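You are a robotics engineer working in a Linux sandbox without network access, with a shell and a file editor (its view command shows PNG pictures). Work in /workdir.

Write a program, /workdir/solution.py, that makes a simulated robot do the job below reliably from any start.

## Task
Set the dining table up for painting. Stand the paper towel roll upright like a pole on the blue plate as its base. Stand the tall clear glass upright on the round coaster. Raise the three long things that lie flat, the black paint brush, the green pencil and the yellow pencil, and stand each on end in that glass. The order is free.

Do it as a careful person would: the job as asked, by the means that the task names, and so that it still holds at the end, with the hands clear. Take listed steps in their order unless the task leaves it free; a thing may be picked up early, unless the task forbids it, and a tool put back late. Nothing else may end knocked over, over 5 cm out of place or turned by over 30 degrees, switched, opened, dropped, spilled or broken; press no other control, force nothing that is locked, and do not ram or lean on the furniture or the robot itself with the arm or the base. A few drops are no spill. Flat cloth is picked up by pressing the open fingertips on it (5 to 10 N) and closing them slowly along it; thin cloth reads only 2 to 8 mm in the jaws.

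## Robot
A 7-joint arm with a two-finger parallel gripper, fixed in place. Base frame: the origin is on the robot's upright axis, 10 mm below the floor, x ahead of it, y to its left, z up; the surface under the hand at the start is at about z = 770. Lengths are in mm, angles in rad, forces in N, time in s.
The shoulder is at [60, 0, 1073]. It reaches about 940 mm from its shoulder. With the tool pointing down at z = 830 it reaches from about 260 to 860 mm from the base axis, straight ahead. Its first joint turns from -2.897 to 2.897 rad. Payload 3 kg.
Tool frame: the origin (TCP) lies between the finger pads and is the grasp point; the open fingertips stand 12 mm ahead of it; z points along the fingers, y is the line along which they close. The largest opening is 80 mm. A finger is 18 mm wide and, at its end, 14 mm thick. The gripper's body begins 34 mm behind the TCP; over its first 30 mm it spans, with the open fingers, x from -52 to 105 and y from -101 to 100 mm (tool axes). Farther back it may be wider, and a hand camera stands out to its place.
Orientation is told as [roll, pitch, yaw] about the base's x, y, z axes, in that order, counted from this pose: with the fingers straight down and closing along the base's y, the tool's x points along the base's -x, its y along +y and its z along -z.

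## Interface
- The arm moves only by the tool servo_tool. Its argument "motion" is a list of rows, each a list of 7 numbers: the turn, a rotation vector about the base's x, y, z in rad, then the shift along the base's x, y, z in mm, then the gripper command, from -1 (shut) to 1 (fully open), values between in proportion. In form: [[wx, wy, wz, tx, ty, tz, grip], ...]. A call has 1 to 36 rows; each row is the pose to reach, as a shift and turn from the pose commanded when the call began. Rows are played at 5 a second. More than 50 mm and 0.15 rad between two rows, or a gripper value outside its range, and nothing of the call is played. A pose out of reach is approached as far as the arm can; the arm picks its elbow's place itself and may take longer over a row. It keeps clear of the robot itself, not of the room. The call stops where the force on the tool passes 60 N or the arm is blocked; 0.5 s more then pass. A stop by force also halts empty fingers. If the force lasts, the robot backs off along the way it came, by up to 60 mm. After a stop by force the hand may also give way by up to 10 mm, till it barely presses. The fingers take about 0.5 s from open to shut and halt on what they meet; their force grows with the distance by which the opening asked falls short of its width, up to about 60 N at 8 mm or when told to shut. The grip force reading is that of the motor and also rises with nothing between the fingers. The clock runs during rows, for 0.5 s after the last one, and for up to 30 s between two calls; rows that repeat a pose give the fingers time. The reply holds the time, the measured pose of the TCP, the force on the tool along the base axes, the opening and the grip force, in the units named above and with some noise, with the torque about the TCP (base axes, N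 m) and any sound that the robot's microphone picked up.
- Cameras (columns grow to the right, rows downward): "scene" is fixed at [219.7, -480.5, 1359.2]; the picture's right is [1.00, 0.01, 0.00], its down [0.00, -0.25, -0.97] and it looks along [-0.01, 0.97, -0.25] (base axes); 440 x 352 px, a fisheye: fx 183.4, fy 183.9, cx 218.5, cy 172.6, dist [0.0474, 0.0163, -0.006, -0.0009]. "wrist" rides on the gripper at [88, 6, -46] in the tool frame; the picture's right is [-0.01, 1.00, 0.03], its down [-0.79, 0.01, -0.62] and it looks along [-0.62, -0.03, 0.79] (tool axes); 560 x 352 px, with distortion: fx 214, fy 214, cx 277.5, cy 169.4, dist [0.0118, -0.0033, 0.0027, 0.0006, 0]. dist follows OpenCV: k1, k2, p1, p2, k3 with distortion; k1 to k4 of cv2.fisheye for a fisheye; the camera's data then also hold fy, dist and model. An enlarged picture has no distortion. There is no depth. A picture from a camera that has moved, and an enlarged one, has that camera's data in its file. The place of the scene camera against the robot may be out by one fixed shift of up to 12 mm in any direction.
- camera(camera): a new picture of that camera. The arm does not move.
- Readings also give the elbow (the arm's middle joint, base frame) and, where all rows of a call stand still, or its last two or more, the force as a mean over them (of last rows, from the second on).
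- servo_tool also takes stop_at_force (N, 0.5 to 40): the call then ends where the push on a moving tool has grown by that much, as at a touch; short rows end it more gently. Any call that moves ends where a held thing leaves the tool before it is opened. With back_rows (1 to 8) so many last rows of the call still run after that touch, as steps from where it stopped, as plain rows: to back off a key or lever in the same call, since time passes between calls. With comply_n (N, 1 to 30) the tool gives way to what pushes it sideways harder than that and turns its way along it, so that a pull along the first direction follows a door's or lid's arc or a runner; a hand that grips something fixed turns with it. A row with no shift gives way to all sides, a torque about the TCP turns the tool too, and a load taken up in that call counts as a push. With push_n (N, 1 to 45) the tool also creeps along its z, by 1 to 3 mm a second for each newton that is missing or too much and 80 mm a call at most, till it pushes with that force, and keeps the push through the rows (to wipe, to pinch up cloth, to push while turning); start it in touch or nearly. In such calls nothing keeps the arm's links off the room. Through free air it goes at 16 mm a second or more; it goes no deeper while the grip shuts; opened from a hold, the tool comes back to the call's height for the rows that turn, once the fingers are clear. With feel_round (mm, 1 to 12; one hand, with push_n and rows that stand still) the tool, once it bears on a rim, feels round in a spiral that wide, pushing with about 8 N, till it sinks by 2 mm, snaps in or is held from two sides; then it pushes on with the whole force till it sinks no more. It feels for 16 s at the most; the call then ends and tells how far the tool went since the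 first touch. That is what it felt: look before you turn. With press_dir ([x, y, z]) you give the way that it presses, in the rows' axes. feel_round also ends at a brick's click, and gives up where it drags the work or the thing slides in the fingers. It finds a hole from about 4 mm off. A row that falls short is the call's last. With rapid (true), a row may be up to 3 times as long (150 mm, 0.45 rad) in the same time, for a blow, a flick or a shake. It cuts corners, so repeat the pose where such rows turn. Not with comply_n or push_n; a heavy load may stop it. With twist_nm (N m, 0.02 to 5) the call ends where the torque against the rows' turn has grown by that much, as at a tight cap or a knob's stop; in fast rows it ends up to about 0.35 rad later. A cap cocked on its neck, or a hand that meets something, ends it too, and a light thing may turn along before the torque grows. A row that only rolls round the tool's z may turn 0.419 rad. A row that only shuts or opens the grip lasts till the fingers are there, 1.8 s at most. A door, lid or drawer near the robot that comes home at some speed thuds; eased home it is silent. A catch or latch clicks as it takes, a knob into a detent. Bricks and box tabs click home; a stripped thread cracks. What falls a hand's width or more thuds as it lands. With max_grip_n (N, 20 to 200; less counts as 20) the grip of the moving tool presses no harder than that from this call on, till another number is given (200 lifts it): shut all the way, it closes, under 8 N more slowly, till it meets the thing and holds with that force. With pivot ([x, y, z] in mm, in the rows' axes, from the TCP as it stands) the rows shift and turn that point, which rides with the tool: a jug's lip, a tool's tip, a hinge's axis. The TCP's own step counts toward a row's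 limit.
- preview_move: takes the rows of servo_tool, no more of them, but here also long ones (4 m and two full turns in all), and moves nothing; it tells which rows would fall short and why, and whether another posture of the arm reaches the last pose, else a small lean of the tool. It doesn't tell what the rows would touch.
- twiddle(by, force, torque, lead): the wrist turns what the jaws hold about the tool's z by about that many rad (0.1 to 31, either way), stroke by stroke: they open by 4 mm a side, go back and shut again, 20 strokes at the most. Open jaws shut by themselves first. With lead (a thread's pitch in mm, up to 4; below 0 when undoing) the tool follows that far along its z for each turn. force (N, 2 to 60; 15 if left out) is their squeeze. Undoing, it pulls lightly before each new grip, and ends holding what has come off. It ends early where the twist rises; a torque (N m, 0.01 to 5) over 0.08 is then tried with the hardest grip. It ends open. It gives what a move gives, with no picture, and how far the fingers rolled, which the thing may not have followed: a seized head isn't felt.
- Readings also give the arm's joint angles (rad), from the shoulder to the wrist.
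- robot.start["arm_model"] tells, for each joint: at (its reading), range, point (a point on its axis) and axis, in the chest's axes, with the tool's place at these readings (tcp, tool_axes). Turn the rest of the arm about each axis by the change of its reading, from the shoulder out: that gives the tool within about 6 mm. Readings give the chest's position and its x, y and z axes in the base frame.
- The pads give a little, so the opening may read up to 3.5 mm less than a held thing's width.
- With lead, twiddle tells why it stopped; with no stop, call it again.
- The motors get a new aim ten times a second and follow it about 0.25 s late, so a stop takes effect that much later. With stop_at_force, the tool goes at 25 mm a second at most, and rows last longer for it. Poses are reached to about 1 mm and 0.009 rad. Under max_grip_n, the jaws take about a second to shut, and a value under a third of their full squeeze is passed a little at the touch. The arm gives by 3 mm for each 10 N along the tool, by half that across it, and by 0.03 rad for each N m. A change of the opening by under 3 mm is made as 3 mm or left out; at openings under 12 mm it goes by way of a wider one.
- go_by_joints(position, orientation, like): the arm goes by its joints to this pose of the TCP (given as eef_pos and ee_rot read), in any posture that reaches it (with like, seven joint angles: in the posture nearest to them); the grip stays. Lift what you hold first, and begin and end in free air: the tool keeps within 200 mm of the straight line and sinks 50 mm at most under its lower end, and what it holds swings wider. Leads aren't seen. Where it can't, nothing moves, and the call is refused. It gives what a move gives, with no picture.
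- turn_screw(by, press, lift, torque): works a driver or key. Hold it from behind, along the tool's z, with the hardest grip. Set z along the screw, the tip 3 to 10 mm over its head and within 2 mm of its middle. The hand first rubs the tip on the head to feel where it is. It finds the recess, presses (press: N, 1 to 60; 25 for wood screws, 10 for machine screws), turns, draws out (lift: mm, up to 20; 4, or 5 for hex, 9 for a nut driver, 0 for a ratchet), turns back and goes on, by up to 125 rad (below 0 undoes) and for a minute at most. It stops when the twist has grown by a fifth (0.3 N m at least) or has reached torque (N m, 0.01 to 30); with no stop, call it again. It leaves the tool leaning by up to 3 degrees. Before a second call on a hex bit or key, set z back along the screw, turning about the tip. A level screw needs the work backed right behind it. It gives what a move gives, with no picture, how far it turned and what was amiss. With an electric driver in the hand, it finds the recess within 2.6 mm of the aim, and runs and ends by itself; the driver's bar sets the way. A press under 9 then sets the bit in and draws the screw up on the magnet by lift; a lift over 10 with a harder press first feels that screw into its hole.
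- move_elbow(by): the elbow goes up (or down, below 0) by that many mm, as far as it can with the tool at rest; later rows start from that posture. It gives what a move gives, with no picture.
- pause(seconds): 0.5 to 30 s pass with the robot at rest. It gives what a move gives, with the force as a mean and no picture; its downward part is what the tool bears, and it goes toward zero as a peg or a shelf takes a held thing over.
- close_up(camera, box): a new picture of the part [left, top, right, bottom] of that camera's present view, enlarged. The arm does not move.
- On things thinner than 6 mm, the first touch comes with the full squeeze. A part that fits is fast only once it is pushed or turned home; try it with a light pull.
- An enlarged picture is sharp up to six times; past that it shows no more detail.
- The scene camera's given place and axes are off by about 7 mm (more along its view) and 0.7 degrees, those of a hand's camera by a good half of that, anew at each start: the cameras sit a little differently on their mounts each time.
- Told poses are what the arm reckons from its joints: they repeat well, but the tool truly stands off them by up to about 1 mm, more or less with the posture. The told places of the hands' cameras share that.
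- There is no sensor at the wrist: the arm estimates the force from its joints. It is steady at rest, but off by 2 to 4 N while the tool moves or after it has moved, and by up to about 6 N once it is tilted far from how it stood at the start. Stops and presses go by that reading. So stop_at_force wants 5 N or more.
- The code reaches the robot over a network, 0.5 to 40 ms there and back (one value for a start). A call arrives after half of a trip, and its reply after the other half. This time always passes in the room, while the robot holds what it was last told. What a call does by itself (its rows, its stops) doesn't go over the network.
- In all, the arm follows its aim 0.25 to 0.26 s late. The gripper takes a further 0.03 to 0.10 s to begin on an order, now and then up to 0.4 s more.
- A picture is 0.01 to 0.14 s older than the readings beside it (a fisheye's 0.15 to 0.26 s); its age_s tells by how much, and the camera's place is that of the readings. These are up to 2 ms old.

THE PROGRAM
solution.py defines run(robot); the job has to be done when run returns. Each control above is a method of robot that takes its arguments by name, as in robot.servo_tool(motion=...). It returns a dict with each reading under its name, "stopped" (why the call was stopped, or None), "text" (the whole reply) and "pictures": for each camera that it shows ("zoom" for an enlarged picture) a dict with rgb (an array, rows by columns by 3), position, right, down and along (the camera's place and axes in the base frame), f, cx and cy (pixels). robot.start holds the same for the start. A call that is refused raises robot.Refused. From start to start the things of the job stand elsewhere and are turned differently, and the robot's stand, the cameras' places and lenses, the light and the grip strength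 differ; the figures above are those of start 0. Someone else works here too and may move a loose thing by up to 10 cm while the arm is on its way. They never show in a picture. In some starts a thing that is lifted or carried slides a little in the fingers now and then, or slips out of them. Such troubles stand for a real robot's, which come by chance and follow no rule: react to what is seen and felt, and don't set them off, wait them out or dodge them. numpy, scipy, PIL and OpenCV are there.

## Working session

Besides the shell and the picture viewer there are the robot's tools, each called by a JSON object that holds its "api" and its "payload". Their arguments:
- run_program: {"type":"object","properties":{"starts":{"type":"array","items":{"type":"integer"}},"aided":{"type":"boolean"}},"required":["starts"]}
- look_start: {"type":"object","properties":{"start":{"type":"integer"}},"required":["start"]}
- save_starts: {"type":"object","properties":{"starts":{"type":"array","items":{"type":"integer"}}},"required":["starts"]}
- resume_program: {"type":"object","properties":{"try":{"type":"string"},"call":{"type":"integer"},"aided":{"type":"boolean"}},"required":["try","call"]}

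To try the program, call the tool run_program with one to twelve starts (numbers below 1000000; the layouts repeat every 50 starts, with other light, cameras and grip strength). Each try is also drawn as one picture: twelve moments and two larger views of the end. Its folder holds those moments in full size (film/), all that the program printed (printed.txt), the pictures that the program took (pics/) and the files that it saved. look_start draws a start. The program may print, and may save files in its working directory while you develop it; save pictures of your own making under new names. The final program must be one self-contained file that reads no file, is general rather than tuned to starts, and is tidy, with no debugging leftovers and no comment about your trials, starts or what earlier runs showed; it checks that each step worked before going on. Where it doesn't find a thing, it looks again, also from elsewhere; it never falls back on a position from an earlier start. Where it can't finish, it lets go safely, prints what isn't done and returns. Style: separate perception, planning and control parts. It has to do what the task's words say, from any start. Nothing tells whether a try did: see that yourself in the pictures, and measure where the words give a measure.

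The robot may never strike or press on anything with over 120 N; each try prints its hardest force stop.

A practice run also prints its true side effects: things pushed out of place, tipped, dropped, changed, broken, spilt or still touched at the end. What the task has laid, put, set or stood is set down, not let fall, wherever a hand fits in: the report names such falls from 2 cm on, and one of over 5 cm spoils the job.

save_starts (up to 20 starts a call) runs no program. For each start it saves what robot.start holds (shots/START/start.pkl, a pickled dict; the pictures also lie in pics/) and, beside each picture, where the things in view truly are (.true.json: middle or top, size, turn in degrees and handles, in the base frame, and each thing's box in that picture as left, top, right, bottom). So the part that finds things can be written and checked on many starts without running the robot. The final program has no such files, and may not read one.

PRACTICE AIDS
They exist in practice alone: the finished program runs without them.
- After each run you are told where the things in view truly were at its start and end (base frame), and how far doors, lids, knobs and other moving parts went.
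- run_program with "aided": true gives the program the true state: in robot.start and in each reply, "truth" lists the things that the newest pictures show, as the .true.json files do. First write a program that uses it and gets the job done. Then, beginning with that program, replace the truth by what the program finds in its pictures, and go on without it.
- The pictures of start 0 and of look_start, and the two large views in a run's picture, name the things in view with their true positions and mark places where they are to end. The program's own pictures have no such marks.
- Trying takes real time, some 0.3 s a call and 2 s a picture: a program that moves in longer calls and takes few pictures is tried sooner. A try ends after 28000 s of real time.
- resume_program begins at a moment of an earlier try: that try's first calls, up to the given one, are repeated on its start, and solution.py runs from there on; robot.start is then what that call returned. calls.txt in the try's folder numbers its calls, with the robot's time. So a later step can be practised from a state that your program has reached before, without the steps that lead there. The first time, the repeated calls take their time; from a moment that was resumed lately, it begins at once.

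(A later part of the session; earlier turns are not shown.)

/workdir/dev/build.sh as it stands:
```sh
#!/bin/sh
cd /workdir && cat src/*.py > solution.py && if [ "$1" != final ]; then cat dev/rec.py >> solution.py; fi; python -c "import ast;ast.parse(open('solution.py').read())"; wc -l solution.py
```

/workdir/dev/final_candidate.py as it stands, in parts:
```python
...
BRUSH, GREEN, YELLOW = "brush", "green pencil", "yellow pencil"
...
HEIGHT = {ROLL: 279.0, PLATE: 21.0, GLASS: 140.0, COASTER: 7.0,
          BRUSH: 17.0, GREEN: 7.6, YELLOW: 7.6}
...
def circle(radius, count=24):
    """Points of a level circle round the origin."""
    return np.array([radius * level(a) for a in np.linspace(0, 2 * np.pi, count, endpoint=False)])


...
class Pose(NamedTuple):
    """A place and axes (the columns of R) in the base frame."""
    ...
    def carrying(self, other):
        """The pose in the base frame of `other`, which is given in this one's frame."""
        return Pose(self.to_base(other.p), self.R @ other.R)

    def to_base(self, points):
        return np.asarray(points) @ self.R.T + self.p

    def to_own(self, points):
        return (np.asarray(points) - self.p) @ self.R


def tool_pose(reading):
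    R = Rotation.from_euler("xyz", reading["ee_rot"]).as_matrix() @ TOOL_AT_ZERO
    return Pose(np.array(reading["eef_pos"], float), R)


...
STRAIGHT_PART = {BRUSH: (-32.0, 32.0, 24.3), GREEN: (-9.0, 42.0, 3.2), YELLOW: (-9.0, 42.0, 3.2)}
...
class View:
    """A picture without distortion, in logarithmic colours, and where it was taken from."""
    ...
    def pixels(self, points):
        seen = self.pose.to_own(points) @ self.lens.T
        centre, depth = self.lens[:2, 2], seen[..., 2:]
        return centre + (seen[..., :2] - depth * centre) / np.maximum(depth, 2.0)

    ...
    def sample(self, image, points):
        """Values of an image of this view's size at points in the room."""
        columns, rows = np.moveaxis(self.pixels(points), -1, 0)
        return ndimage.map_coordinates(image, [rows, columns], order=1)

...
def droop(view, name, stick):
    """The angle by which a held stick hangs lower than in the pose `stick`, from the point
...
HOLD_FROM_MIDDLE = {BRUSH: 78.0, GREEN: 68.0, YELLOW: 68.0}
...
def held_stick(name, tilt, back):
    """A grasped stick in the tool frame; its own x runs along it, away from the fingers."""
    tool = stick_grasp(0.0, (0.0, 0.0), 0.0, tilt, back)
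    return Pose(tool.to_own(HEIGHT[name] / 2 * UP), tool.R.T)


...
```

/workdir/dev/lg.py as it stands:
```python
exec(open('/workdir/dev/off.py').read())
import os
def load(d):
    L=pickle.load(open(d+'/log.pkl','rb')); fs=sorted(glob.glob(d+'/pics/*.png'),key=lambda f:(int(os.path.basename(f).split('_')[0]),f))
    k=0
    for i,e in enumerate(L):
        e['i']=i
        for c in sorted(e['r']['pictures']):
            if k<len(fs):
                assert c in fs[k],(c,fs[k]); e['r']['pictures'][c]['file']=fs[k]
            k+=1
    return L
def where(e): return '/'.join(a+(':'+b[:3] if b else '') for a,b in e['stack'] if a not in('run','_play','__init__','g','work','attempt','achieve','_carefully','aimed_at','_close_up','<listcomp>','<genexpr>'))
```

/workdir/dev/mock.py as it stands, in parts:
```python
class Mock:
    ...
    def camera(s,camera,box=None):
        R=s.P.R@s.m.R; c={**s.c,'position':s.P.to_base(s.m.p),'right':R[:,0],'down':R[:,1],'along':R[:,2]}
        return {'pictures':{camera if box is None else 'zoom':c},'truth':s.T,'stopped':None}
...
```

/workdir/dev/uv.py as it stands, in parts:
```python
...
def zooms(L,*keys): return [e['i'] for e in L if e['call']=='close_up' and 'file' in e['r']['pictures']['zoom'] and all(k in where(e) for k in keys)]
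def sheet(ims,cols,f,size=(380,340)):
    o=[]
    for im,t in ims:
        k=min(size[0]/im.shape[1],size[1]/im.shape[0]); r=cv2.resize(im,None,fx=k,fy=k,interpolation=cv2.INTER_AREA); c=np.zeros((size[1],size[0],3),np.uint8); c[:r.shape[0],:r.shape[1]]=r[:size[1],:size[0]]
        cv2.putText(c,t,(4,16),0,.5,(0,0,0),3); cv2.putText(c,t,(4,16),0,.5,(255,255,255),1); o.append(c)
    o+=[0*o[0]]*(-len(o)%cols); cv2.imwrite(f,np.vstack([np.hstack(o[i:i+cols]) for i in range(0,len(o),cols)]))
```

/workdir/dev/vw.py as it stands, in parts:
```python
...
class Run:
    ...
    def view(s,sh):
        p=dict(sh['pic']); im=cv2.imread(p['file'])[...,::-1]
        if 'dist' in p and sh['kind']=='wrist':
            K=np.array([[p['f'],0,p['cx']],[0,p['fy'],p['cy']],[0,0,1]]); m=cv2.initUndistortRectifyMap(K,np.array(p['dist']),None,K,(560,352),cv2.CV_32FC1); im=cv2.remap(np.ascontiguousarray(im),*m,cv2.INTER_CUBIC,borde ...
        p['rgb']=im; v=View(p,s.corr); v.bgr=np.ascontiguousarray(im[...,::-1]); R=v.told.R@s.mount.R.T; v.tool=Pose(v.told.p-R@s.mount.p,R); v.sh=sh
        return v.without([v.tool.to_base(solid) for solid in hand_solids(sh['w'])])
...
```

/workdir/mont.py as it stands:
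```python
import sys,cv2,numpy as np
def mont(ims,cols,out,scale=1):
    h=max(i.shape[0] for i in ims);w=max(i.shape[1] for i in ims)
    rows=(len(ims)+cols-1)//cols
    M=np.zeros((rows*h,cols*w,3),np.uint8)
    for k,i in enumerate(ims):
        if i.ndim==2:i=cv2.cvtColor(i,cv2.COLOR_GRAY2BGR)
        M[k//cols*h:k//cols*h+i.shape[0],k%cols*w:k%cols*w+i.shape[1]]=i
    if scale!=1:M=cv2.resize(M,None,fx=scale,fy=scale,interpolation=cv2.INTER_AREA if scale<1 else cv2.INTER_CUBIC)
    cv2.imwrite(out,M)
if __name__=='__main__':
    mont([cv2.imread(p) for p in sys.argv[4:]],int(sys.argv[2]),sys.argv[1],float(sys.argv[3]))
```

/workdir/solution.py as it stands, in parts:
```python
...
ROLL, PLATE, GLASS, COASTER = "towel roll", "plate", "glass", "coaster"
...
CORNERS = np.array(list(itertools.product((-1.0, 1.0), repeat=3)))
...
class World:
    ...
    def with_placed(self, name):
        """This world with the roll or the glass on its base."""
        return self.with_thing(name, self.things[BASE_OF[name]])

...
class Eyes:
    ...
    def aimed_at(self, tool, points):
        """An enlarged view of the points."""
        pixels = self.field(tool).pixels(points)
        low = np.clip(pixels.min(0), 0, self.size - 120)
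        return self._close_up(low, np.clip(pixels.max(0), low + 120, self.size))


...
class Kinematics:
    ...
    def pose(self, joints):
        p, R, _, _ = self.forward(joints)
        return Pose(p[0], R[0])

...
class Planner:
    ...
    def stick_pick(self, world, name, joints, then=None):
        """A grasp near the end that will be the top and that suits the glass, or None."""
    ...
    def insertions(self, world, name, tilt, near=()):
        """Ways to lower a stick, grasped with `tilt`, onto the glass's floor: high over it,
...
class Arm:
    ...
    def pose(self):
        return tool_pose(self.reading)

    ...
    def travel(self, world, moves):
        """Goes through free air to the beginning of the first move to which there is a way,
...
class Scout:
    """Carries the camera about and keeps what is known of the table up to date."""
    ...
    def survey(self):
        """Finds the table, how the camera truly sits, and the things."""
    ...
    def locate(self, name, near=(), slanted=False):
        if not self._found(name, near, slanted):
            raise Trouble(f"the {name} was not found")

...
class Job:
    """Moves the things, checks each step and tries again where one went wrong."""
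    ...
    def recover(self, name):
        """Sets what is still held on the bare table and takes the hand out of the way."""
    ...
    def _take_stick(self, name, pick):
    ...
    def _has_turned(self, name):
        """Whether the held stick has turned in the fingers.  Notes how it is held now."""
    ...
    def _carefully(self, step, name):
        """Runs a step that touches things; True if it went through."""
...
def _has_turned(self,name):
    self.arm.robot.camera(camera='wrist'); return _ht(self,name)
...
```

```bash
cd /workdir && export OMP_NUM_THREADS=1 OPENBLAS_NUM_THREADS=1 && cat > dev/dr3.py <<'E'
exec(open('/workdir/dev/uv.py').read())
D=[]
for d in sorted(glob.glob('runs/0[4-9]*')):
    if not os.path.exists(d+'/log.pkl') or d<'runs/044': continue
    try: L=load(d)
    except Exception: continue
    for i in zooms(L,'droop_of'):
        e=L[i]; name=[b for a,b in e['stack'] if a=='droop_of'][0]; r=next(x['r'] for x in L[i::-1] if x['call'] not in('close_up','camera'))
        tilt=e['world']['tilt'] or next((x['world']['tilt'] for x in L[i:i+3] if x['world']['tilt']),None)
        if tilt is None or 'shift_stick' in where(e): continue
        P=tool_pose(r); st=P.carrying(held_stick(name,tilt,HOLD_FROM_MIDDLE[name])); tr=None
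        for x in L[i-1:i+2]:
            if x['call'] in('camera','close_up'):
                for t in x['r'].get('truth',[]):
                    if t['name']==('paint brush' if name==BRUSH else 'pencil') and np.linalg.norm(st.to_own(t['centre']))<45: tr=t
        c=h=None
        if tr:
            c=st.to_own(tr['centre'])
            if name==BRUSH: h=st.to_own(tr['handles'][0])
        p=dict(e['r']['pictures']['zoom'])
        D.append(dict(id='%s/%s:%d'%(d[5:8],d.split('start')[1],i),name=name,pic=p,corr=e['world']['corr'],P=tuple(P),tilt=tilt,c=c,h=h,kind='T' if '_has_turned' in where(e) else 'in' if '_insert' in where(e) else 'up' if e['world']['tilt'] else 'grip',w=r['gripper_width']))
pickle.dump(D,open('dev/droop3.pkl','wb')); print(len(D))
for x in D:
    if x['name']==BRUSH and x['c'] is not None:
        p=dict(x['pic']); p['rgb']=cv2.imread(p['file'])[...,::-1]; v=View(p,Pose(*x['corr'])); st=Pose(*x['P']).carrying(held_stick(BRUSH,x['tilt'],78.))
        c,h=x['c'],x['h']; th=-np.arctan2(h[2]-c[2],h[0]-c[0])
        print(x['id'],x['kind'],'t%.2f'%x['tilt'],'meas %.3f'%droop(v,BRUSH,st),'true %.3f'%th,'by handle %.3f'%(-h[2]/141),np.round(c,1),'hy %.1f'%h[1])
E
python dev/dr3.py
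```

```text
206
065/491:196 grip t0.70 meas 0.000 true 0.016 by handle 0.008 [ 1.9  0.3 -0.1] hy 0.6
065/491:199 up t0.70 meas 0.007 true 0.014 by handle 0.010 [ 1.6  0.8 -0.6] hy 0.0
065/491:208 T t0.70 meas 0.123 true 0.114 by handle 0.112 [ 1.7 -0.3 -8.5] hy 0.4
065/491:212 T t0.82 meas -0.018 true -0.002 by handle -0.010 [2.9 0.7 1.3] hy 0.0
065/491:217 in t0.82 meas -0.013 true -0.010 by handle -0.011 [ 2.3 -0.2  0.9] hy 0.6
065/542:204 grip t0.30 meas 0.016 true 0.014 by handle 0.007 [ 0.2  0.4 -0.1] hy 0.3
065/542:207 up t0.30 meas 0.042 true 0.016 by handle 0.008 [ 1.  -0.2 -0.1] hy -0.1
065/542:215 T t0.30 meas 0.023 true 0.007 by handle 0.008 [-0.1  0.7 -0.6] hy 0.5
065/542:218 in t0.30 meas 0.009 true 0.007 by handle 0.009 [ 0.8  0.5 -0.9] hy 0.3
065/544:225 grip t0.30 meas 0.052 true 0.019 by handle 0.014 [ 0.1 -0.4 -0.7] hy -0.6
065/544:228 up t0.30 meas 0.048 true 0.015 by handle 0.007 [ 0.3 -0.2  0. ] hy -0.5
065/544:248 grip t0.30 meas 0.039 true 0.020 by handle 0.013 [ 1.2 -0.2 -0.6] hy 0.1
065/544:251 up t0.30 meas 0.040 true 0.017 by handle 0.011 [ 1.1  0.7 -0.4] hy 0.1
065/544:259 T t0.30 meas 0.042 true 0.009 by handle 0.011 [-0.1  0.4 -1. ] hy 0.9
065/544:262 in t0.30 meas 0.047 true 0.007 by handle 0.013 [-0.   0.5 -1.3] hy 1.1
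065/545:256 grip t0.70 meas 0.019 true 0.017 by handle 0.008 [ 0.5 -1.6  0. ] hy -1.8
065/545:259 up t0.70 meas 0.026 true -0.000 by handle -0.003 [ 0.1 -0.8  0.4] hy -2.2
065/545:268 T t0.70 meas 0.076 true 0.093 by handle 0.089 [ 0.8 -0.2 -6.6] hy -1.1
065/545:272 T t0.78 meas -0.039 true -0.046 by handle -0.054 [ 2.1 -0.5  4.6] hy -0.7
065/545:279 in t0.78 meas -0.023 true -0.061 by handle -0.055 [ 2.6 -0.   3.8] hy -0.2
065/546:218 grip t0.50 meas 0.002 true 0.003 by handle 0.007 [-0.2  0.7 -0.8] hy 1.0
065/546:221 up t0.50 meas 0.014 true 0.017 by handle 0.010 [ 0.3  0.4 -0.3] hy 0.6
065/546:229 T t0.50 meas 0.133 true 0.129 by handle 0.142 [  2.6  -0.1 -11.8] hy -0.0
065/546:233 T t0.63 meas -0.012 true -0.006 by handle 0.002 [ 4.6 -0.1 -0.7] hy -0.7
065/546:238 in t0.63 meas -0.006 true -0.006 by handle 0.006 [ 4.8  0.1 -1.3] hy -0.5
065/550:233 grip t0.50 meas -0.018 true 0.017 by handle 0.014 [ 2.4 -0.8 -0.9] hy -1.7
065/550:236 up t0.50 meas -0.032 true 0.017 by handle 0.016 [ 1.8 -0.6 -1.2] hy -1.5
065/550:244 T t0.50 meas 0.003 true 0.089 by handle 0.094 [ 0.9 -0.2 -7.5] hy -0.5
065/550:247 in t0.50 meas 0.001 true 0.082 by handle 0.095 [ 1.  -0.2 -8.1] hy 0.4
065/557:205 grip t0.30 meas 0.012 true 0.002 by handle 0.008 [ 1.8  0.3 -1. ] hy 0.9
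065/557:208 up t0.30 meas 0.001 true 0.015 by handle 0.009 [ 2.  -0.5 -0.3] hy -0.1
065/557:217 T t0.30 meas 0.003 true 0.004 by handle 0.002 [ 1.6 -0.2  0. ] hy 0.8
065/557:220 in t0.30 meas 0.090 true 0.015 by handle 0.007 [ 2.3  0.1 -0. ] hy 0.4
065/561:194 grip t0.50 meas -0.002 true 0.015 by handle 0.007 [-1.  -0.4 -0.1] hy -0.4
065/561:197 up t0.50 meas -0.000 true -0.001 by handle 0.006 [-1.   0.1 -1. ] hy 0.1
065/561:207 T t0.50 meas 0.018 true 0.003 by handle 0.001 [ 0.  -0.2  0. ] hy -0.4
065/561:210 in t0.50 meas -0.002 true 0.011 by handle 0.002 [-0.3 -0.   0.4] hy -0.9
065/563:179 grip t0.50 meas 0.005 true 0.019 by handle 0.013 [ 0.5 -0.  -0.7] hy 0.5
065/563:182 up t0.50 meas 0.010 true -0.001 by handle 0.006 [ 1.1 -0.3 -0.9] hy 0.2
065/563:191 T t0.50 meas 0.069 true 0.070 by handle 0.071 [ 0.2  0.  -5.5] hy 0.0
065/563:195 T t0.57 meas -0.001 true 0.002 by handle 0.003 [ 1.5 -0.3 -0.3] hy 0.7
065/563:198 in t0.57 meas -0.006 true 0.009 by handle 0.004 [0.7 0.8 0.1] hy 0.7
065/565:268 grip t0.30 meas -0.001 true 0.014 by handle 0.007 [ 0.8  1.1 -0.1] hy 1.1
065/565:271 up t0.30 meas 0.001 true 0.012 by handle 0.005 [0.4 1.  0.2] hy 1.5
065/565:280 T t0.30 meas 0.081 true 0.196 by handle 0.231 [  3.8  -0.1 -19.9] hy -0.3
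065/565:284 T t0.38 meas 0.031 true 0.071 by handle 0.111 [ 12.8  -0.  -11.2] hy -0.1
065/565:290 in t0.38 meas 0.079 true 0.080 by handle 0.112 [ 12.6  -0.3 -10.6] hy 0.5
```

```bash
cd /workdir && export OMP_NUM_THREADS=1 OPENBLAS_NUM_THREADS=1 && cat > dev/dr4.py <<'E'
exec(open('/workdir/dev/uv.py').read())
D=pickle.load(open('dev/droop3.pkl','rb'))
def V(x):
    p=dict(x['pic']); b=cv2.imread(p['file']); p['rgb']=b[...,::-1]; v=View(p,Pose(*x['corr'])); v.bgr=b; return v
def upright_edges(view,k=0.02,sig=1.5):
    light=np.exp(view.colour)/267
    change=np.linalg.norm(ndimage.gaussian_filter(light,(4,1.0,0),order=(0,1,0)),axis=-1)
    crests=(change==ndimage.maximum_filter1d(change,5,axis=1))*change/(change+k)
    return ndimage.gaussian_filter1d(crests,sig,axis=1)*sig*2.5
def droop2(view,name,tool,tilt,back,part=None,full=False,**kw):
    middle,length,half=part or STRAIGHT_PART[name]
    E=upright_edges(view,**kw); along=np.linspace(-length/2,length/2,24)
    aside,skew,side=np.meshgrid(np.arange(-3,3,.1),np.linspace(-.03,.03,9),(-half,half),indexing='ij')
    y=(aside+side)[...,None]+skew[...,None]*along
    pts=np.stack(np.broadcast_arrays(middle+along,y,.35*HEIGHT[name]),-1)
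    A=np.arange(-.35,.351,.01); F=[]
    for a in A:
        s=view.sample(E,tool.carrying(held_stick(name,tilt+a,back)).to_base(pts)).mean(-1); F.append(np.sqrt(s.prod(-1)).max())
    F=np.array(F); i=F.argmax(); other=F[np.abs(A-A[i])>.08].max()
    return A[i],F[i],other
if __name__=='__main__':
  for x in D:
    if x['c'] is None or (x['name']==BRUSH)!=(sys.argv[1]=='b'): continue
    n=x['name']; v=V(x); P=Pose(*x['P']); b=HOLD_FROM_MIDDLE[n]; true=-x['h'][2]/141 if n==BRUSH else -x['c'][2]/68
    print(x['id'][4:],n[:1],x['kind'],'t%.1f'%x['tilt'],'true %.2f dx %.0f'%(true,x['c'][0]),'old %.2f'%droop(v,n,P.carrying(held_stick(n,x['tilt'],b))),'new %.2f (%.2f/%.2f)'%droop2(v,n,P,x['tilt'],b))
E
python dev/dr4.py b > /tmp/o1 & python dev/dr4.py p > /tmp/o2; wait; cat /tmp/o1; grep -v -E " (up|grip) " /tmp/o2
```

```text
491:196 b grip t0.7 true 0.01 dx 2 old 0.00 new 0.03 (0.67/0.54)
491:199 b up t0.7 true 0.01 dx 2 old 0.01 new 0.02 (0.66/0.50)
491:208 b T t0.7 true 0.11 dx 2 old 0.12 new 0.06 (0.72/0.61)
491:212 b T t0.8 true -0.01 dx 3 old -0.02 new -0.07 (0.62/0.59)
491:217 b in t0.8 true -0.01 dx 2 old -0.01 new -0.04 (0.58/0.46)
542:204 b grip t0.3 true 0.01 dx 0 old 0.02 new 0.00 (0.52/0.37)
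542:207 b up t0.3 true 0.01 dx 1 old 0.04 new -0.02 (0.39/0.35)
542:215 b T t0.3 true 0.01 dx -0 old 0.02 new -0.02 (0.61/0.46)
542:218 b in t0.3 true 0.01 dx 1 old 0.01 new -0.03 (0.61/0.44)
544:225 b grip t0.3 true 0.01 dx 0 old 0.05 new 0.01 (0.52/0.32)
544:228 b up t0.3 true 0.01 dx 0 old 0.05 new 0.00 (0.55/0.36)
544:248 b grip t0.3 true 0.01 dx 1 old 0.04 new 0.01 (0.52/0.32)
544:251 b up t0.3 true 0.01 dx 1 old 0.04 new 0.00 (0.53/0.41)
544:259 b T t0.3 true 0.01 dx -0 old 0.04 new 0.00 (0.68/0.53)
544:262 b in t0.3 true 0.01 dx -0 old 0.05 new 0.00 (0.67/0.55)
545:256 b grip t0.7 true 0.01 dx 1 old 0.02 new 0.03 (0.60/0.40)
545:259 b up t0.7 true -0.00 dx 0 old 0.03 new -0.01 (0.65/0.48)
545:268 b T t0.7 true 0.09 dx 1 old 0.08 new 0.06 (0.66/0.62)
545:272 b T t0.8 true -0.05 dx 2 old -0.04 new -0.07 (0.66/0.46)
545:279 b in t0.8 true -0.05 dx 3 old -0.02 new -0.03 (0.53/0.45)
546:218 b grip t0.5 true 0.01 dx -0 old 0.00 new 0.05 (0.60/0.58)
546:221 b up t0.5 true 0.01 dx 0 old 0.01 new 0.12 (0.68/0.56)
546:229 b T t0.5 true 0.14 dx 3 old 0.13 new 0.11 (0.60/0.51)
546:233 b T t0.6 true 0.00 dx 5 old -0.01 new 0.02 (0.64/0.58)
546:238 b in t0.6 true 0.01 dx 5 old -0.01 new -0.03 (0.61/0.56)
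550:233 b grip t0.5 true 0.01 dx 2 old -0.02 new 0.12 (0.38/0.35)
550:236 b up t0.5 true 0.02 dx 2 old -0.03 new 0.11 (0.43/0.33)
550:244 b T t0.5 true 0.09 dx 1 old 0.00 new 0.08 (0.55/0.41)
550:247 b in t0.5 true 0.10 dx 1 old 0.00 new 0.07 (0.54/0.49)
557:205 b grip t0.3 true 0.01 dx 2 old 0.01 new -0.01 (0.49/0.38)
557:208 b up t0.3 true 0.01 dx 2 old 0.00 new -0.02 (0.48/0.42)
557:217 b T t0.3 true 0.00 dx 2 old 0.00 new -0.02 (0.61/0.54)
557:220 b in t0.3 true 0.01 dx 2 old 0.09 new -0.04 (0.61/0.51)
561:194 b grip t0.5 true 0.01 dx -1 old -0.00 new 0.01 (0.53/0.51)
561:197 b up t0.5 true 0.01 dx -1 old -0.00 new 0.01 (0.58/0.53)
561:207 b T t0.5 true 0.00 dx 0 old 0.02 new -0.03 (0.57/0.46)
561:210 b in t0.5 true 0.00 dx -0 old -0.00 new -0.03 (0.55/0.42)
563:179 b grip t0.5 true 0.01 dx 1 old 0.01 new 0.02 (0.49/0.43)
563:182 b up t0.5 true 0.01 dx 1 old 0.01 new 0.00 (0.55/0.47)
563:191 b T t0.5 true 0.07 dx 0 old 0.07 new 0.05 (0.66/0.45)
563:195 b T t0.6 true 0.00 dx 2 old -0.00 new -0.02 (0.65/0.50)
563:198 b in t0.6 true 0.00 dx 1 old -0.01 new -0.01 (0.62/0.46)
565:268 b grip t0.3 true 0.01 dx 1 old -0.00 new 0.01 (0.60/0.45)
565:271 b up t0.3 true 0.00 dx 0 old 0.00 new 0.01 (0.67/0.50)
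565:280 b T t0.3 true 0.23 dx 4 old 0.08 new 0.26 (0.73/0.59)
565:284 b T t0.4 true 0.11 dx 13 old 0.03 new 0.13 (0.77/0.57)
565:290 b in t0.4 true 0.11 dx 13 old 0.08 new 0.14 (0.74/0.58)
491:122 g T t0.3 true 0.01 dx -2 old 0.32 new 0.09 (0.62/0.60)
491:125 g T t0.6 true -0.30 dx -1 old -0.30 new -0.18 (0.63/0.61)
491:128 g T t0.3 true 0.00 dx -1 old -0.01 new 0.09 (0.79/0.73)
491:131 g in t0.3 true 0.01 dx -1 old -0.02 new -0.13 (0.71/0.65)
491:163 y T t0.3 true 0.03 dx 0 old 0.02 new -0.07 (0.71/0.70)
491:166 y in t0.3 true 0.04 dx 1 old -0.01 new 0.08 (0.61/0.54)
542:139 g T t0.5 true 0.01 dx -1 old -0.00 new -0.03 (0.66/0.62)
542:144 g in t0.5 true 0.01 dx -1 old -0.04 new 0.01 (0.64/0.57)
542:177 y T t0.3 true 0.02 dx 0 old 0.02 new -0.12 (0.59/0.52)
542:180 y in t0.3 true 0.02 dx -0 old 0.01 new -0.10 (0.56/0.50)
544:164 g T t0.3 true 0.01 dx 0 old -0.01 new 0.04 (0.79/0.75)
544:167 g in t0.3 true 0.01 dx 0 old 0.00 new 0.03 (0.82/0.70)
544:200 y T t0.5 true 0.02 dx 4 old 0.01 new 0.05 (0.77/0.59)
544:205 y in t0.5 true 0.02 dx 4 old 0.02 new 0.06 (0.73/0.58)
545:165 g T t0.5 true 0.00 dx 0 old -0.01 new 0.07 (0.77/0.65)
545:168 g in t0.5 true 0.01 dx 0 old 0.05 new 0.09 (0.81/0.69)
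545:222 y T t0.5 true 0.01 dx 1 old -0.09 new 0.07 (0.79/0.75)
545:227 y T t0.4 true 0.09 dx 0 old 0.09 new 0.16 (0.79/0.75)
545:231 y T t0.5 true 0.00 dx 1 old 0.00 new 0.07 (0.78/0.74)
545:234 y in t0.5 true 0.00 dx 1 old -0.00 new 0.01 (0.83/0.65)
546:158 g T t0.5 true 0.06 dx -2 old -0.03 new 0.06 (0.81/0.76)
546:161 g in t0.5 true 0.06 dx -2 old 0.08 new 0.06 (0.81/0.70)
546:195 y T t0.3 true 0.03 dx -1 old 0.01 new -0.10 (0.76/0.75)
546:198 y in t0.3 true 0.01 dx -2 old 0.07 new -0.07 (0.76/0.55)
550:168 g T t0.3 true 0.06 dx 2 old 0.03 new 0.07 (0.81/0.70)
550:171 g in t0.3 true 0.05 dx 2 old 0.04 new 0.06 (0.83/0.72)
550:206 y T t0.7 true 0.02 dx 3 old 0.01 new 0.07 (0.78/0.62)
550:213 y in t0.7 true -0.00 dx 3 old -0.02 new 0.04 (0.81/0.63)
557:138 g T t0.3 true -0.01 dx -0 old -0.00 new 0.04 (0.77/0.61)
557:141 g in t0.3 true -0.01 dx -1 old -0.05 new 0.05 (0.70/0.59)
557:178 y T t0.5 true -0.01 dx 2 old -0.01 new 0.05 (0.68/0.59)
557:183 y in t0.5 true -0.00 dx 2 old -0.09 new 0.05 (0.59/0.55)
561:131 g T t0.3 true 0.00 dx -2 old -0.01 new 0.08 (0.79/0.69)
561:134 g in t0.3 true 0.00 dx -1 old 0.04 new 0.10 (0.76/0.69)
561:171 y T t0.3 true 0.00 dx -1 old 0.01 new 0.06 (0.74/0.74)
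561:174 y in t0.3 true -0.01 dx -1 old 0.04 new -0.10 (0.68/0.65)
563:118 g T t0.5 true 0.00 dx 3 old -0.01 new 0.06 (0.72/0.61)
563:123 g in t0.5 true -0.01 dx 3 old -0.01 new 0.06 (0.74/0.63)
563:156 y T t0.5 true 0.01 dx -2 old 0.02 new 0.05 (0.72/0.60)
563:159 y in t0.5 true 0.01 dx -2 old 0.09 new 0.08 (0.69/0.58)
565:124 g T t0.5 true 0.01 dx 0 old 0.01 new 0.06 (0.81/0.75)
565:127 g in t0.5 true 0.00 dx -0 old -0.05 new 0.05 (0.82/0.73)
565:245 y T t0.5 true 0.02 dx -4 old 0.01 new 0.09 (0.77/0.68)
565:248 y in t0.5 true 0.01 dx -4 old 0.06 new 0.14 (0.73/0.67)
```

```bash
cd /workdir && export OMP_NUM_THREADS=1 OPENBLAS_NUM_THREADS=1 && python - <<'E'
__name__='x'; exec(open('/workdir/dev/dr4.py').read())
ids='491:208 491:212 546:221 550:233 550:244 557:220 565:280 545:268 542:215 561:207 491:122 491:163 542:177 545:222 546:195 557:183 561:174 563:159 565:248 544:164'.split(); ims=[]
for i in ids:
    x=next(x for x in D if x['id']=='065/'+i); v=V(x); n=x['name']; true=-x['h'][2]/141 if n==BRUSH else -x['c'][2]/68
    st=Pose(*x['P']).carrying(held_stick(n,x['tilt']+true,HOLD_FROM_MIDDLE[n])); m,l,h=STRAIGHT_PART[n]; im=v.bgr.copy()
    for y in(-h,h):
        for a in np.linspace(-.5,.5,4): cv2.circle(im,tuple(int(k) for k in v.pixels(st.to_base([m+a*l,y,.35*HEIGHT[n]]))),2,(0,0,255),-1)
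    ims.append((im,i+' %dx%d'%im.shape[1::-1]))
sheet(ims,5,'/tmp/s.png',(310,260))
E
```

```text
(no output)
```

View /tmp/s.png

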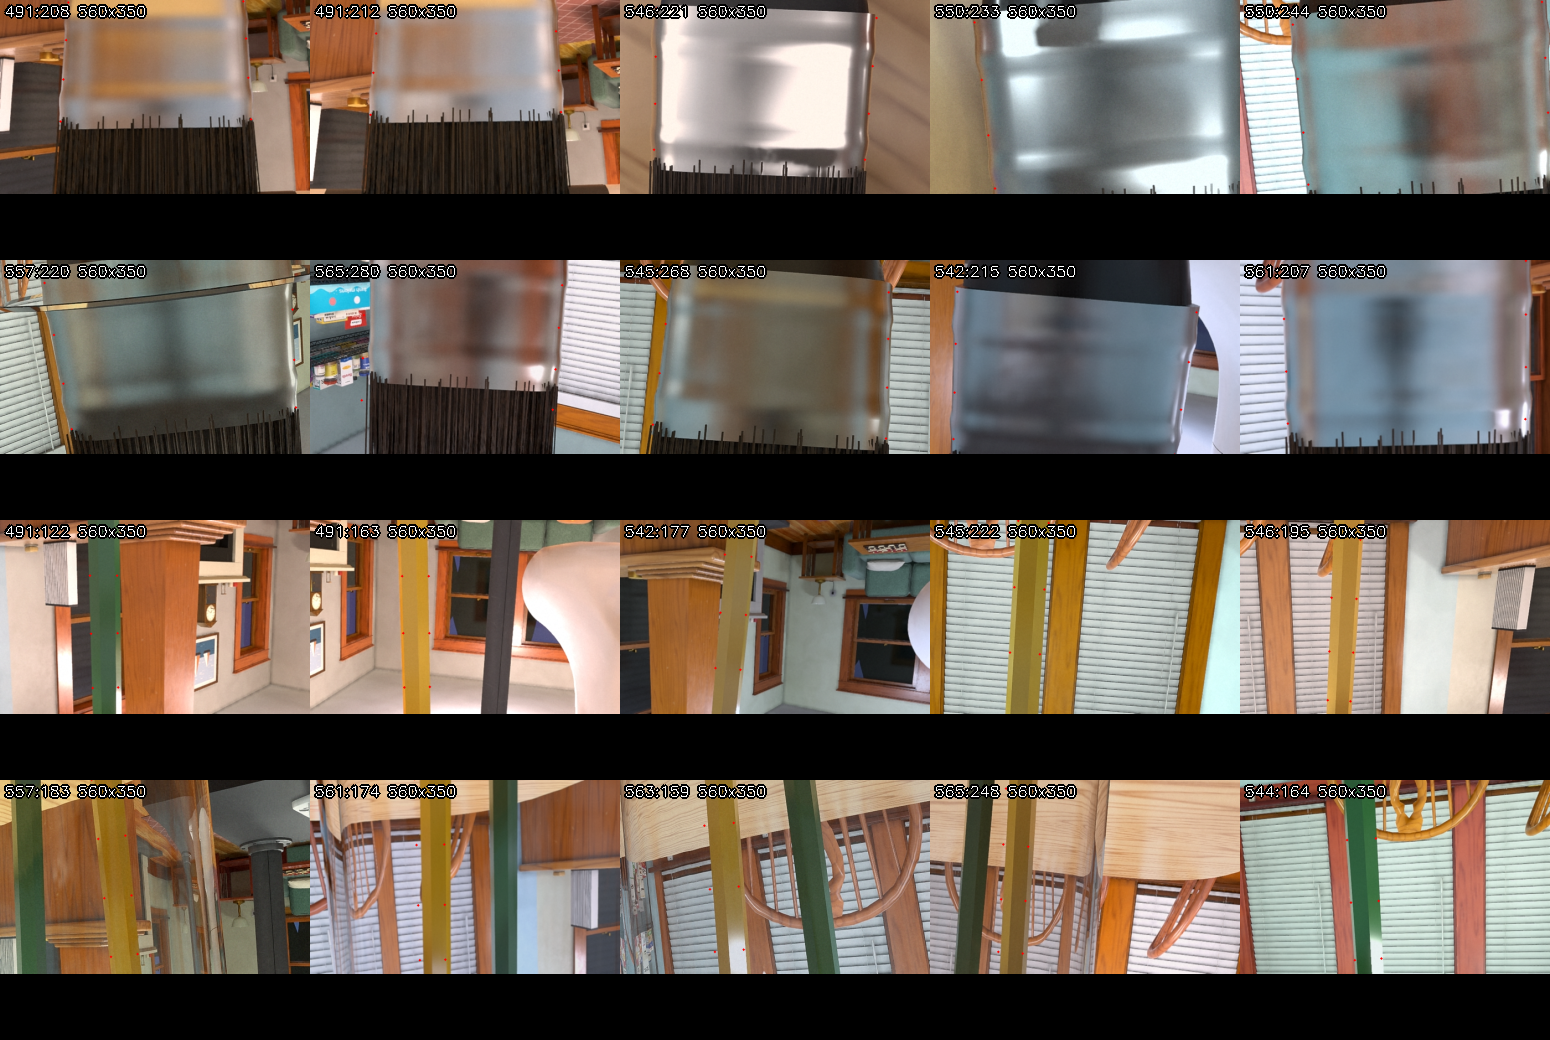

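```bash
cd /workdir && export OMP_NUM_THREADS=1 OPENBLAS_NUM_THREADS=1 && cat > dev/dr5.py <<'E'
__name__='x'; exec(open('/workdir/dev/dr4.py').read())
def upright_edges(view,k=0.02,sig=1.5,sharp=1.0,log=False,sv=2):
    light=view.colour*.5 if log else np.exp(view.colour)/267
    g=lambda s:np.linalg.norm(cv2.Sobel(cv2.GaussianBlur(light,(0,0),s,sigmaY=sv),-1,1,0,ksize=1),axis=-1)/2
    f=g(0.8); change=np.maximum(f-sharp*g(2.5),0)
    crests=(f==ndimage.maximum_filter1d(f,5,axis=1))*change/(change+k)
    return ndimage.gaussian_filter1d(crests,sig,axis=1)*sig*2.5
def droop2(view,name,tool,tilt,back,part,**kw):
    middle,length,half=part
    E=upright_edges(view,**kw); along=np.linspace(-length/2,length/2,40); across=np.arange(-4,4,.1)
    pts=np.stack(np.broadcast_arrays(middle+along[:,None],np.array([-half,half])[:,None,None]+across,.35*HEIGHT[name]),-1)
    A=np.arange(-.35,.351,.01); F=[]
    cols=np.int32(np.rint(np.arange(8,72)+np.outer(np.linspace(-.03,.03,13),along)[...,None]/.1))
    for a in A:
        s=view.sample(E,tool.carrying(held_stick(name,tilt+a,back)).to_base(pts))[:,np.arange(40)[:,None],cols].mean(-2); F.append(s.mean(0).max())
    F=np.array(F); i=F.argmax(); other=F[np.abs(A-A[i])>.08].max()
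    return A[i],F[i],other
if sys.argv[1:]:
  B=sys.argv[1]=='b'
  X=[(x,V(x),-x['h'][2]/141 if B else -x['c'][2]/68) for x in D if x['c'] is not None and (x['name']==BRUSH)==B and (B or x['kind'] in('T','in'))]
  for kw in [dict(k=k,sig=s,sharp=sh,log=lg) for k in(.01,.05) for s in ((1.5,3) if B else (.8,1.5)) for sh in (0,1.3) for lg in (0,1)]:
    R=np.array([(*droop2(v,x['name'],Pose(*x['P']),x['tilt'],HOLD_FROM_MIDDLE[x['name']],STRAIGHT_PART[x['name']],**kw),t) for x,v,t in X]); e=R[:,0]-R[:,3]
    print(kw,'bias %.3f'%np.median(e),np.round(np.percentile(np.abs(e-np.median(e)),[50,80,95,100]),3),'margin %.2f'%np.median(R[:,2]/R[:,1]),flush=True)
E
python dev/dr5.py b > /tmp/o1 & python dev/dr5.py p > /tmp/o2; wait; cat /tmp/o1; echo; cat /tmp/o2
```

```text
{'k': 0.01, 'sig': 1.5, 'sharp': 0, 'log': 0} bias -0.007 [0.019 0.036 0.074 0.121] margin 0.87
{'k': 0.01, 'sig': 1.5, 'sharp': 0, 'log': 1} bias -0.008 [0.019 0.036 0.074 0.122] margin 0.87
{'k': 0.01, 'sig': 1.5, 'sharp': 1.3, 'log': 0} bias -0.014 [0.017 0.035 0.054 0.124] margin 0.76
{'k': 0.01, 'sig': 1.5, 'sharp': 1.3, 'log': 1} bias -0.021 [0.01  0.026 0.053 0.091] margin 0.75
{'k': 0.01, 'sig': 3, 'sharp': 0, 'log': 0} bias -0.003 [0.023 0.039 0.112 0.133] margin 0.89
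{'k': 0.01, 'sig': 3, 'sharp': 0, 'log': 1} bias -0.011 [0.017 0.051 0.089 0.125] margin 0.89
{'k': 0.01, 'sig': 3, 'sharp': 1.3, 'log': 0} bias -0.018 [0.015 0.033 0.06  0.118] margin 0.80
{'k': 0.01, 'sig': 3, 'sharp': 1.3, 'log': 1} bias -0.018 [0.017 0.046 0.082 0.108] margin 0.81
{'k': 0.05, 'sig': 1.5, 'sharp': 0, 'log': 0} bias -0.013 [0.017 0.036 0.118 0.126] margin 0.79
{'k': 0.05, 'sig': 1.5, 'sharp': 0, 'log': 1} bias -0.015 [0.014 0.034 0.111 0.128] margin 0.79
{'k': 0.05, 'sig': 1.5, 'sharp': 1.3, 'log': 0} bias -0.022 [0.015 0.035 0.061 0.097] margin 0.74
{'k': 0.05, 'sig': 1.5, 'sharp': 1.3, 'log': 1} bias -0.021 [0.014 0.036 0.077 0.098] margin 0.74
{'k': 0.05, 'sig': 3, 'sharp': 0, 'log': 0} bias -0.014 [0.019 0.032 0.113 0.127] margin 0.82
{'k': 0.05, 'sig': 3, 'sharp': 0, 'log': 1} bias -0.015 [0.018 0.045 0.102 0.119] margin 0.82
{'k': 0.05, 'sig': 3, 'sharp': 1.3, 'log': 0} bias -0.023 [0.017 0.04  0.065 0.113] margin 0.77
{'k': 0.05, 'sig': 3, 'sharp': 1.3, 'log': 1} bias -0.023 [0.019 0.04  0.075 0.113] margin 0.78

{'k': 0.01, 'sig': 0.8, 'sharp': 0, 'log': 0} bias 0.049 [0.033 0.048 0.14  0.169] margin 0.84
{'k': 0.01, 'sig': 0.8, 'sharp': 0, 'log': 1} bias 0.051 [0.031 0.054 0.151 0.172] margin 0.83
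{'k': 0.01, 'sig': 0.8, 'sharp': 1.3, 'log': 0} bias 0.041 [0.035 0.057 0.179 0.196] margin 0.84
{'k': 0.01, 'sig': 0.8, 'sharp': 1.3, 'log': 1} bias 0.049 [0.033 0.059 0.168 0.187] margin 0.82
{'k': 0.01, 'sig': 1.5, 'sharp': 0, 'log': 0} bias 0.044 [0.036 0.059 0.169 0.382] margin 0.90
{'k': 0.01, 'sig': 1.5, 'sharp': 0, 'log': 1} bias 0.052 [0.03  0.056 0.17  0.19 ] margin 0.89
{'k': 0.01, 'sig': 1.5, 'sharp': 1.3, 'log': 0} bias 0.044 [0.038 0.068 0.18  0.382] margin 0.90
{'k': 0.01, 'sig': 1.5, 'sharp': 1.3, 'log': 1} bias 0.051 [0.033 0.065 0.176 0.19 ] margin 0.88
{'k': 0.05, 'sig': 0.8, 'sharp': 0, 'log': 0} bias 0.041 [0.037 0.071 0.179 0.196] margin 0.84
{'k': 0.05, 'sig': 0.8, 'sharp': 0, 'log': 1} bias 0.044 [0.038 0.095 0.165 0.182] margin 0.81
{'k': 0.05, 'sig': 0.8, 'sharp': 1.3, 'log': 0} bias 0.030 [0.037 0.142 0.194 0.269] margin 0.82
{'k': 0.05, 'sig': 0.8, 'sharp': 1.3, 'log': 1} bias 0.040 [0.04  0.126 0.165 0.289] margin 0.77
{'k': 0.05, 'sig': 1.5, 'sharp': 0, 'log': 0} bias 0.039 [0.034 0.088 0.178 0.258] margin 0.88
{'k': 0.05, 'sig': 1.5, 'sharp': 0, 'log': 1} bias 0.048 [0.036 0.094 0.184 0.247] margin 0.86
{'k': 0.05, 'sig': 1.5, 'sharp': 1.3, 'log': 0} bias 0.005 [0.071 0.124 0.175 0.225] margin 0.88
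{'k': 0.05, 'sig': 1.5, 'sharp': 1.3, 'log': 1} bias 0.034 [0.042 0.141 0.172 0.253] margin 0.83
```

```bash
cd /workdir && export OMP_NUM_THREADS=1 OPENBLAS_NUM_THREADS=1 && python - <<'E'
__name__='x'; exec(open('/workdir/dev/dr4.py').read())
for d in sorted(glob.glob('runs/065*')):
    L=load(d); s=d.split('start')[1]
    G=[(where(e).split(':')[1][:3],e['r']['finger_force']) for e in L if where(e).endswith('grip')]
    x=[x for x in D if x['id'].startswith('065/'+s) and x['name']==BRUSH and x['kind']=='T'][0]; i=int(x['id'].split(':')[1])
    j=max(e['i'] for e in L if where(e).endswith('grip'))
    print(s,'droop %.2f t%.1f'%(-x['h'][2]/141,x['tilt']),' '.join('%s%.0f'%g for g in G),'|',' '.join('%.0f/%.1f'%(e['r']['finger_force'],e['r']['gripper_width']) for e in L[j:i] if e['call'] in('servo_tool','go_by_joints')),'| dt %.0f'%(L[i-1]['r']['clock']-L[j]['r']['clock']))
E
grep -h -o "grip([0-9.]*)" runs/0[012]*/solution.py | sort | uniq -c; grep -h -o "max_grip_n=[0-9]*" runs/0[01]*/solution.py | sort | uniq -c
```

```text
     33 grip(35)
     33 grip(35.0)
     28 grip(50)
     27 grip(50.0)
     36 max_grip_n=
      2 max_grip_n=30
      2 max_grip_n=40Traceback (most recent call last):
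  File "<stdin>", line 7, in <module>
KeyError: 'clock'
```

```bash
cd /workdir && export OMP_NUM_THREADS=1 OPENBLAS_NUM_THREADS=1 && cat > dev/dr6.py <<'E'
__name__='x'; exec(open('/workdir/dev/dr4.py').read())
run=sys.argv[1]
for d in sorted(glob.glob('runs/%s*'%run)):
    L=load(d); s=d.split('start')[1]
    G=[(where(e).split(':')[1][:3],e['r']['finger_force']) for e in L if where(e).endswith('grip')]
    x=[x for x in D if x['id'].startswith(run+'/'+s) and x['name']==BRUSH and x['kind']=='T'][0]; i=int(x['id'].split(':')[1])
    j=max(e['i'] for e in L[:i] if where(e).endswith('grip'))
    print(s,'droop %.2f t%.1f'%(-x['h'][2]/141,x['tilt']),' '.join('%s%.0f'%g for g in G),'|',' '.join('%.0f/%.1f'%(e['r']['finger_force'],e['r']['gripper_width']) for e in L[j:i] if e['call'] in('servo_tool','go_by_joints')))
E
python dev/dr6.py 065
```

```text
491 droop 0.11 t0.7 tow20 gla24 gre24 yel24 bru24 | 24/49.7 24/49.7 24/49.7 24/49.7 24/49.7 24/49.7 24/49.7
542 droop 0.01 t0.3 bru50 tow25 gla30 gre50 yel50 bru50 | 50/49.3 50/49.3 50/49.3 50/49.3 50/49.3 50/49.3
544 droop 0.01 t0.3 tow24 tow23 gla28 gre28 gre29 yel28 bru28 bru28 | 28/49.6 28/49.6 28/49.6 28/49.6 28/49.6 28/49.6
545 droop 0.09 t0.7 tow16 tow15 gla21 gre21 yel21 yel21 bru21 | 21/49.7 21/49.7 21/49.7 21/49.7 21/49.7 21/49.7 21/49.7
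546 droop 0.14 t0.5 tow33 gla31 gre56 yel54 bru48 | 48/49.2 48/49.2 48/49.2 48/49.2 48/49.2 48/49.2
550 droop 0.09 t0.5 tow29 tow24 tow22 gla34 gre42 yel42 bru42 | 42/49.6 42/49.6 42/49.2 41/49.2 42/49.2 41/49.2
557 droop 0.00 t0.3 bru50 tow29 gla30 gre50 yel50 bru50 | 50/49.2 50/49.2 50/49.2 50/49.2 50/49.2 50/49.2 51/49.2
561 droop 0.00 t0.5 tow23 gla24 gre24 yel24 bru24 | 24/49.5 24/49.5 24/49.5 25/49.5 24/49.5 24/49.5 24/49.5 24/49.5
563 droop 0.07 t0.5 tow23 gla26 gre26 yel26 bru27 | 27/49.3 26/49.3 26/49.3 26/49.3 26/49.3 26/49.3 26/49.3
565 droop 0.23 t0.3 tow21 gla25 gre25 yel25 yel25 yel25 yel25 bru24 | 24/49.3 25/49.3 25/49.3 25/49.3 25/49.3 24/49.1 24/49.1
```

```bash
cd /workdir && cat > /tmp/exp.py <<'E'

def droop_of(self,name,hold):
    stick = self.arm.pose.carrying(held_stick(name, hold.tilt, hold.back))
    self.eyes.aimed_at(self.arm.pose, stick.to_base([-23,0,0]+CORNERS*[41,32,8.5])); self.arm.robot.camera(camera='wrist'); return 0.0
Scout.droop_of=droop_of
def work(self):
    self.scout.survey(); w,arm=self.world,self.arm; rng=np.random.default_rng(1)
    for tilt in (0.5,0.1,0.7,0.3):
        def _insert(name):
            self.scout.locate(name); pick=self.planner.stick_pick(w,name,arm.joints,{tilt:0.0})
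            if not pick: return
            self._take_stick(name,pick)
            moves=self.planner.insertions(w.with_placed(GLASS),name,tilt,[arm.joints])[:10]
            for k in rng.permutation(len(moves))[:3]:
                arm.travel(w,[moves[k]]); self._has_turned(name)
            self.recover(name)
        self._carefully(_insert,BRUSH)
    return []
Job.work=work
E
dev/build.sh; cat /tmp/exp.py >> solution.py
```

```text
2211 solution.py
```

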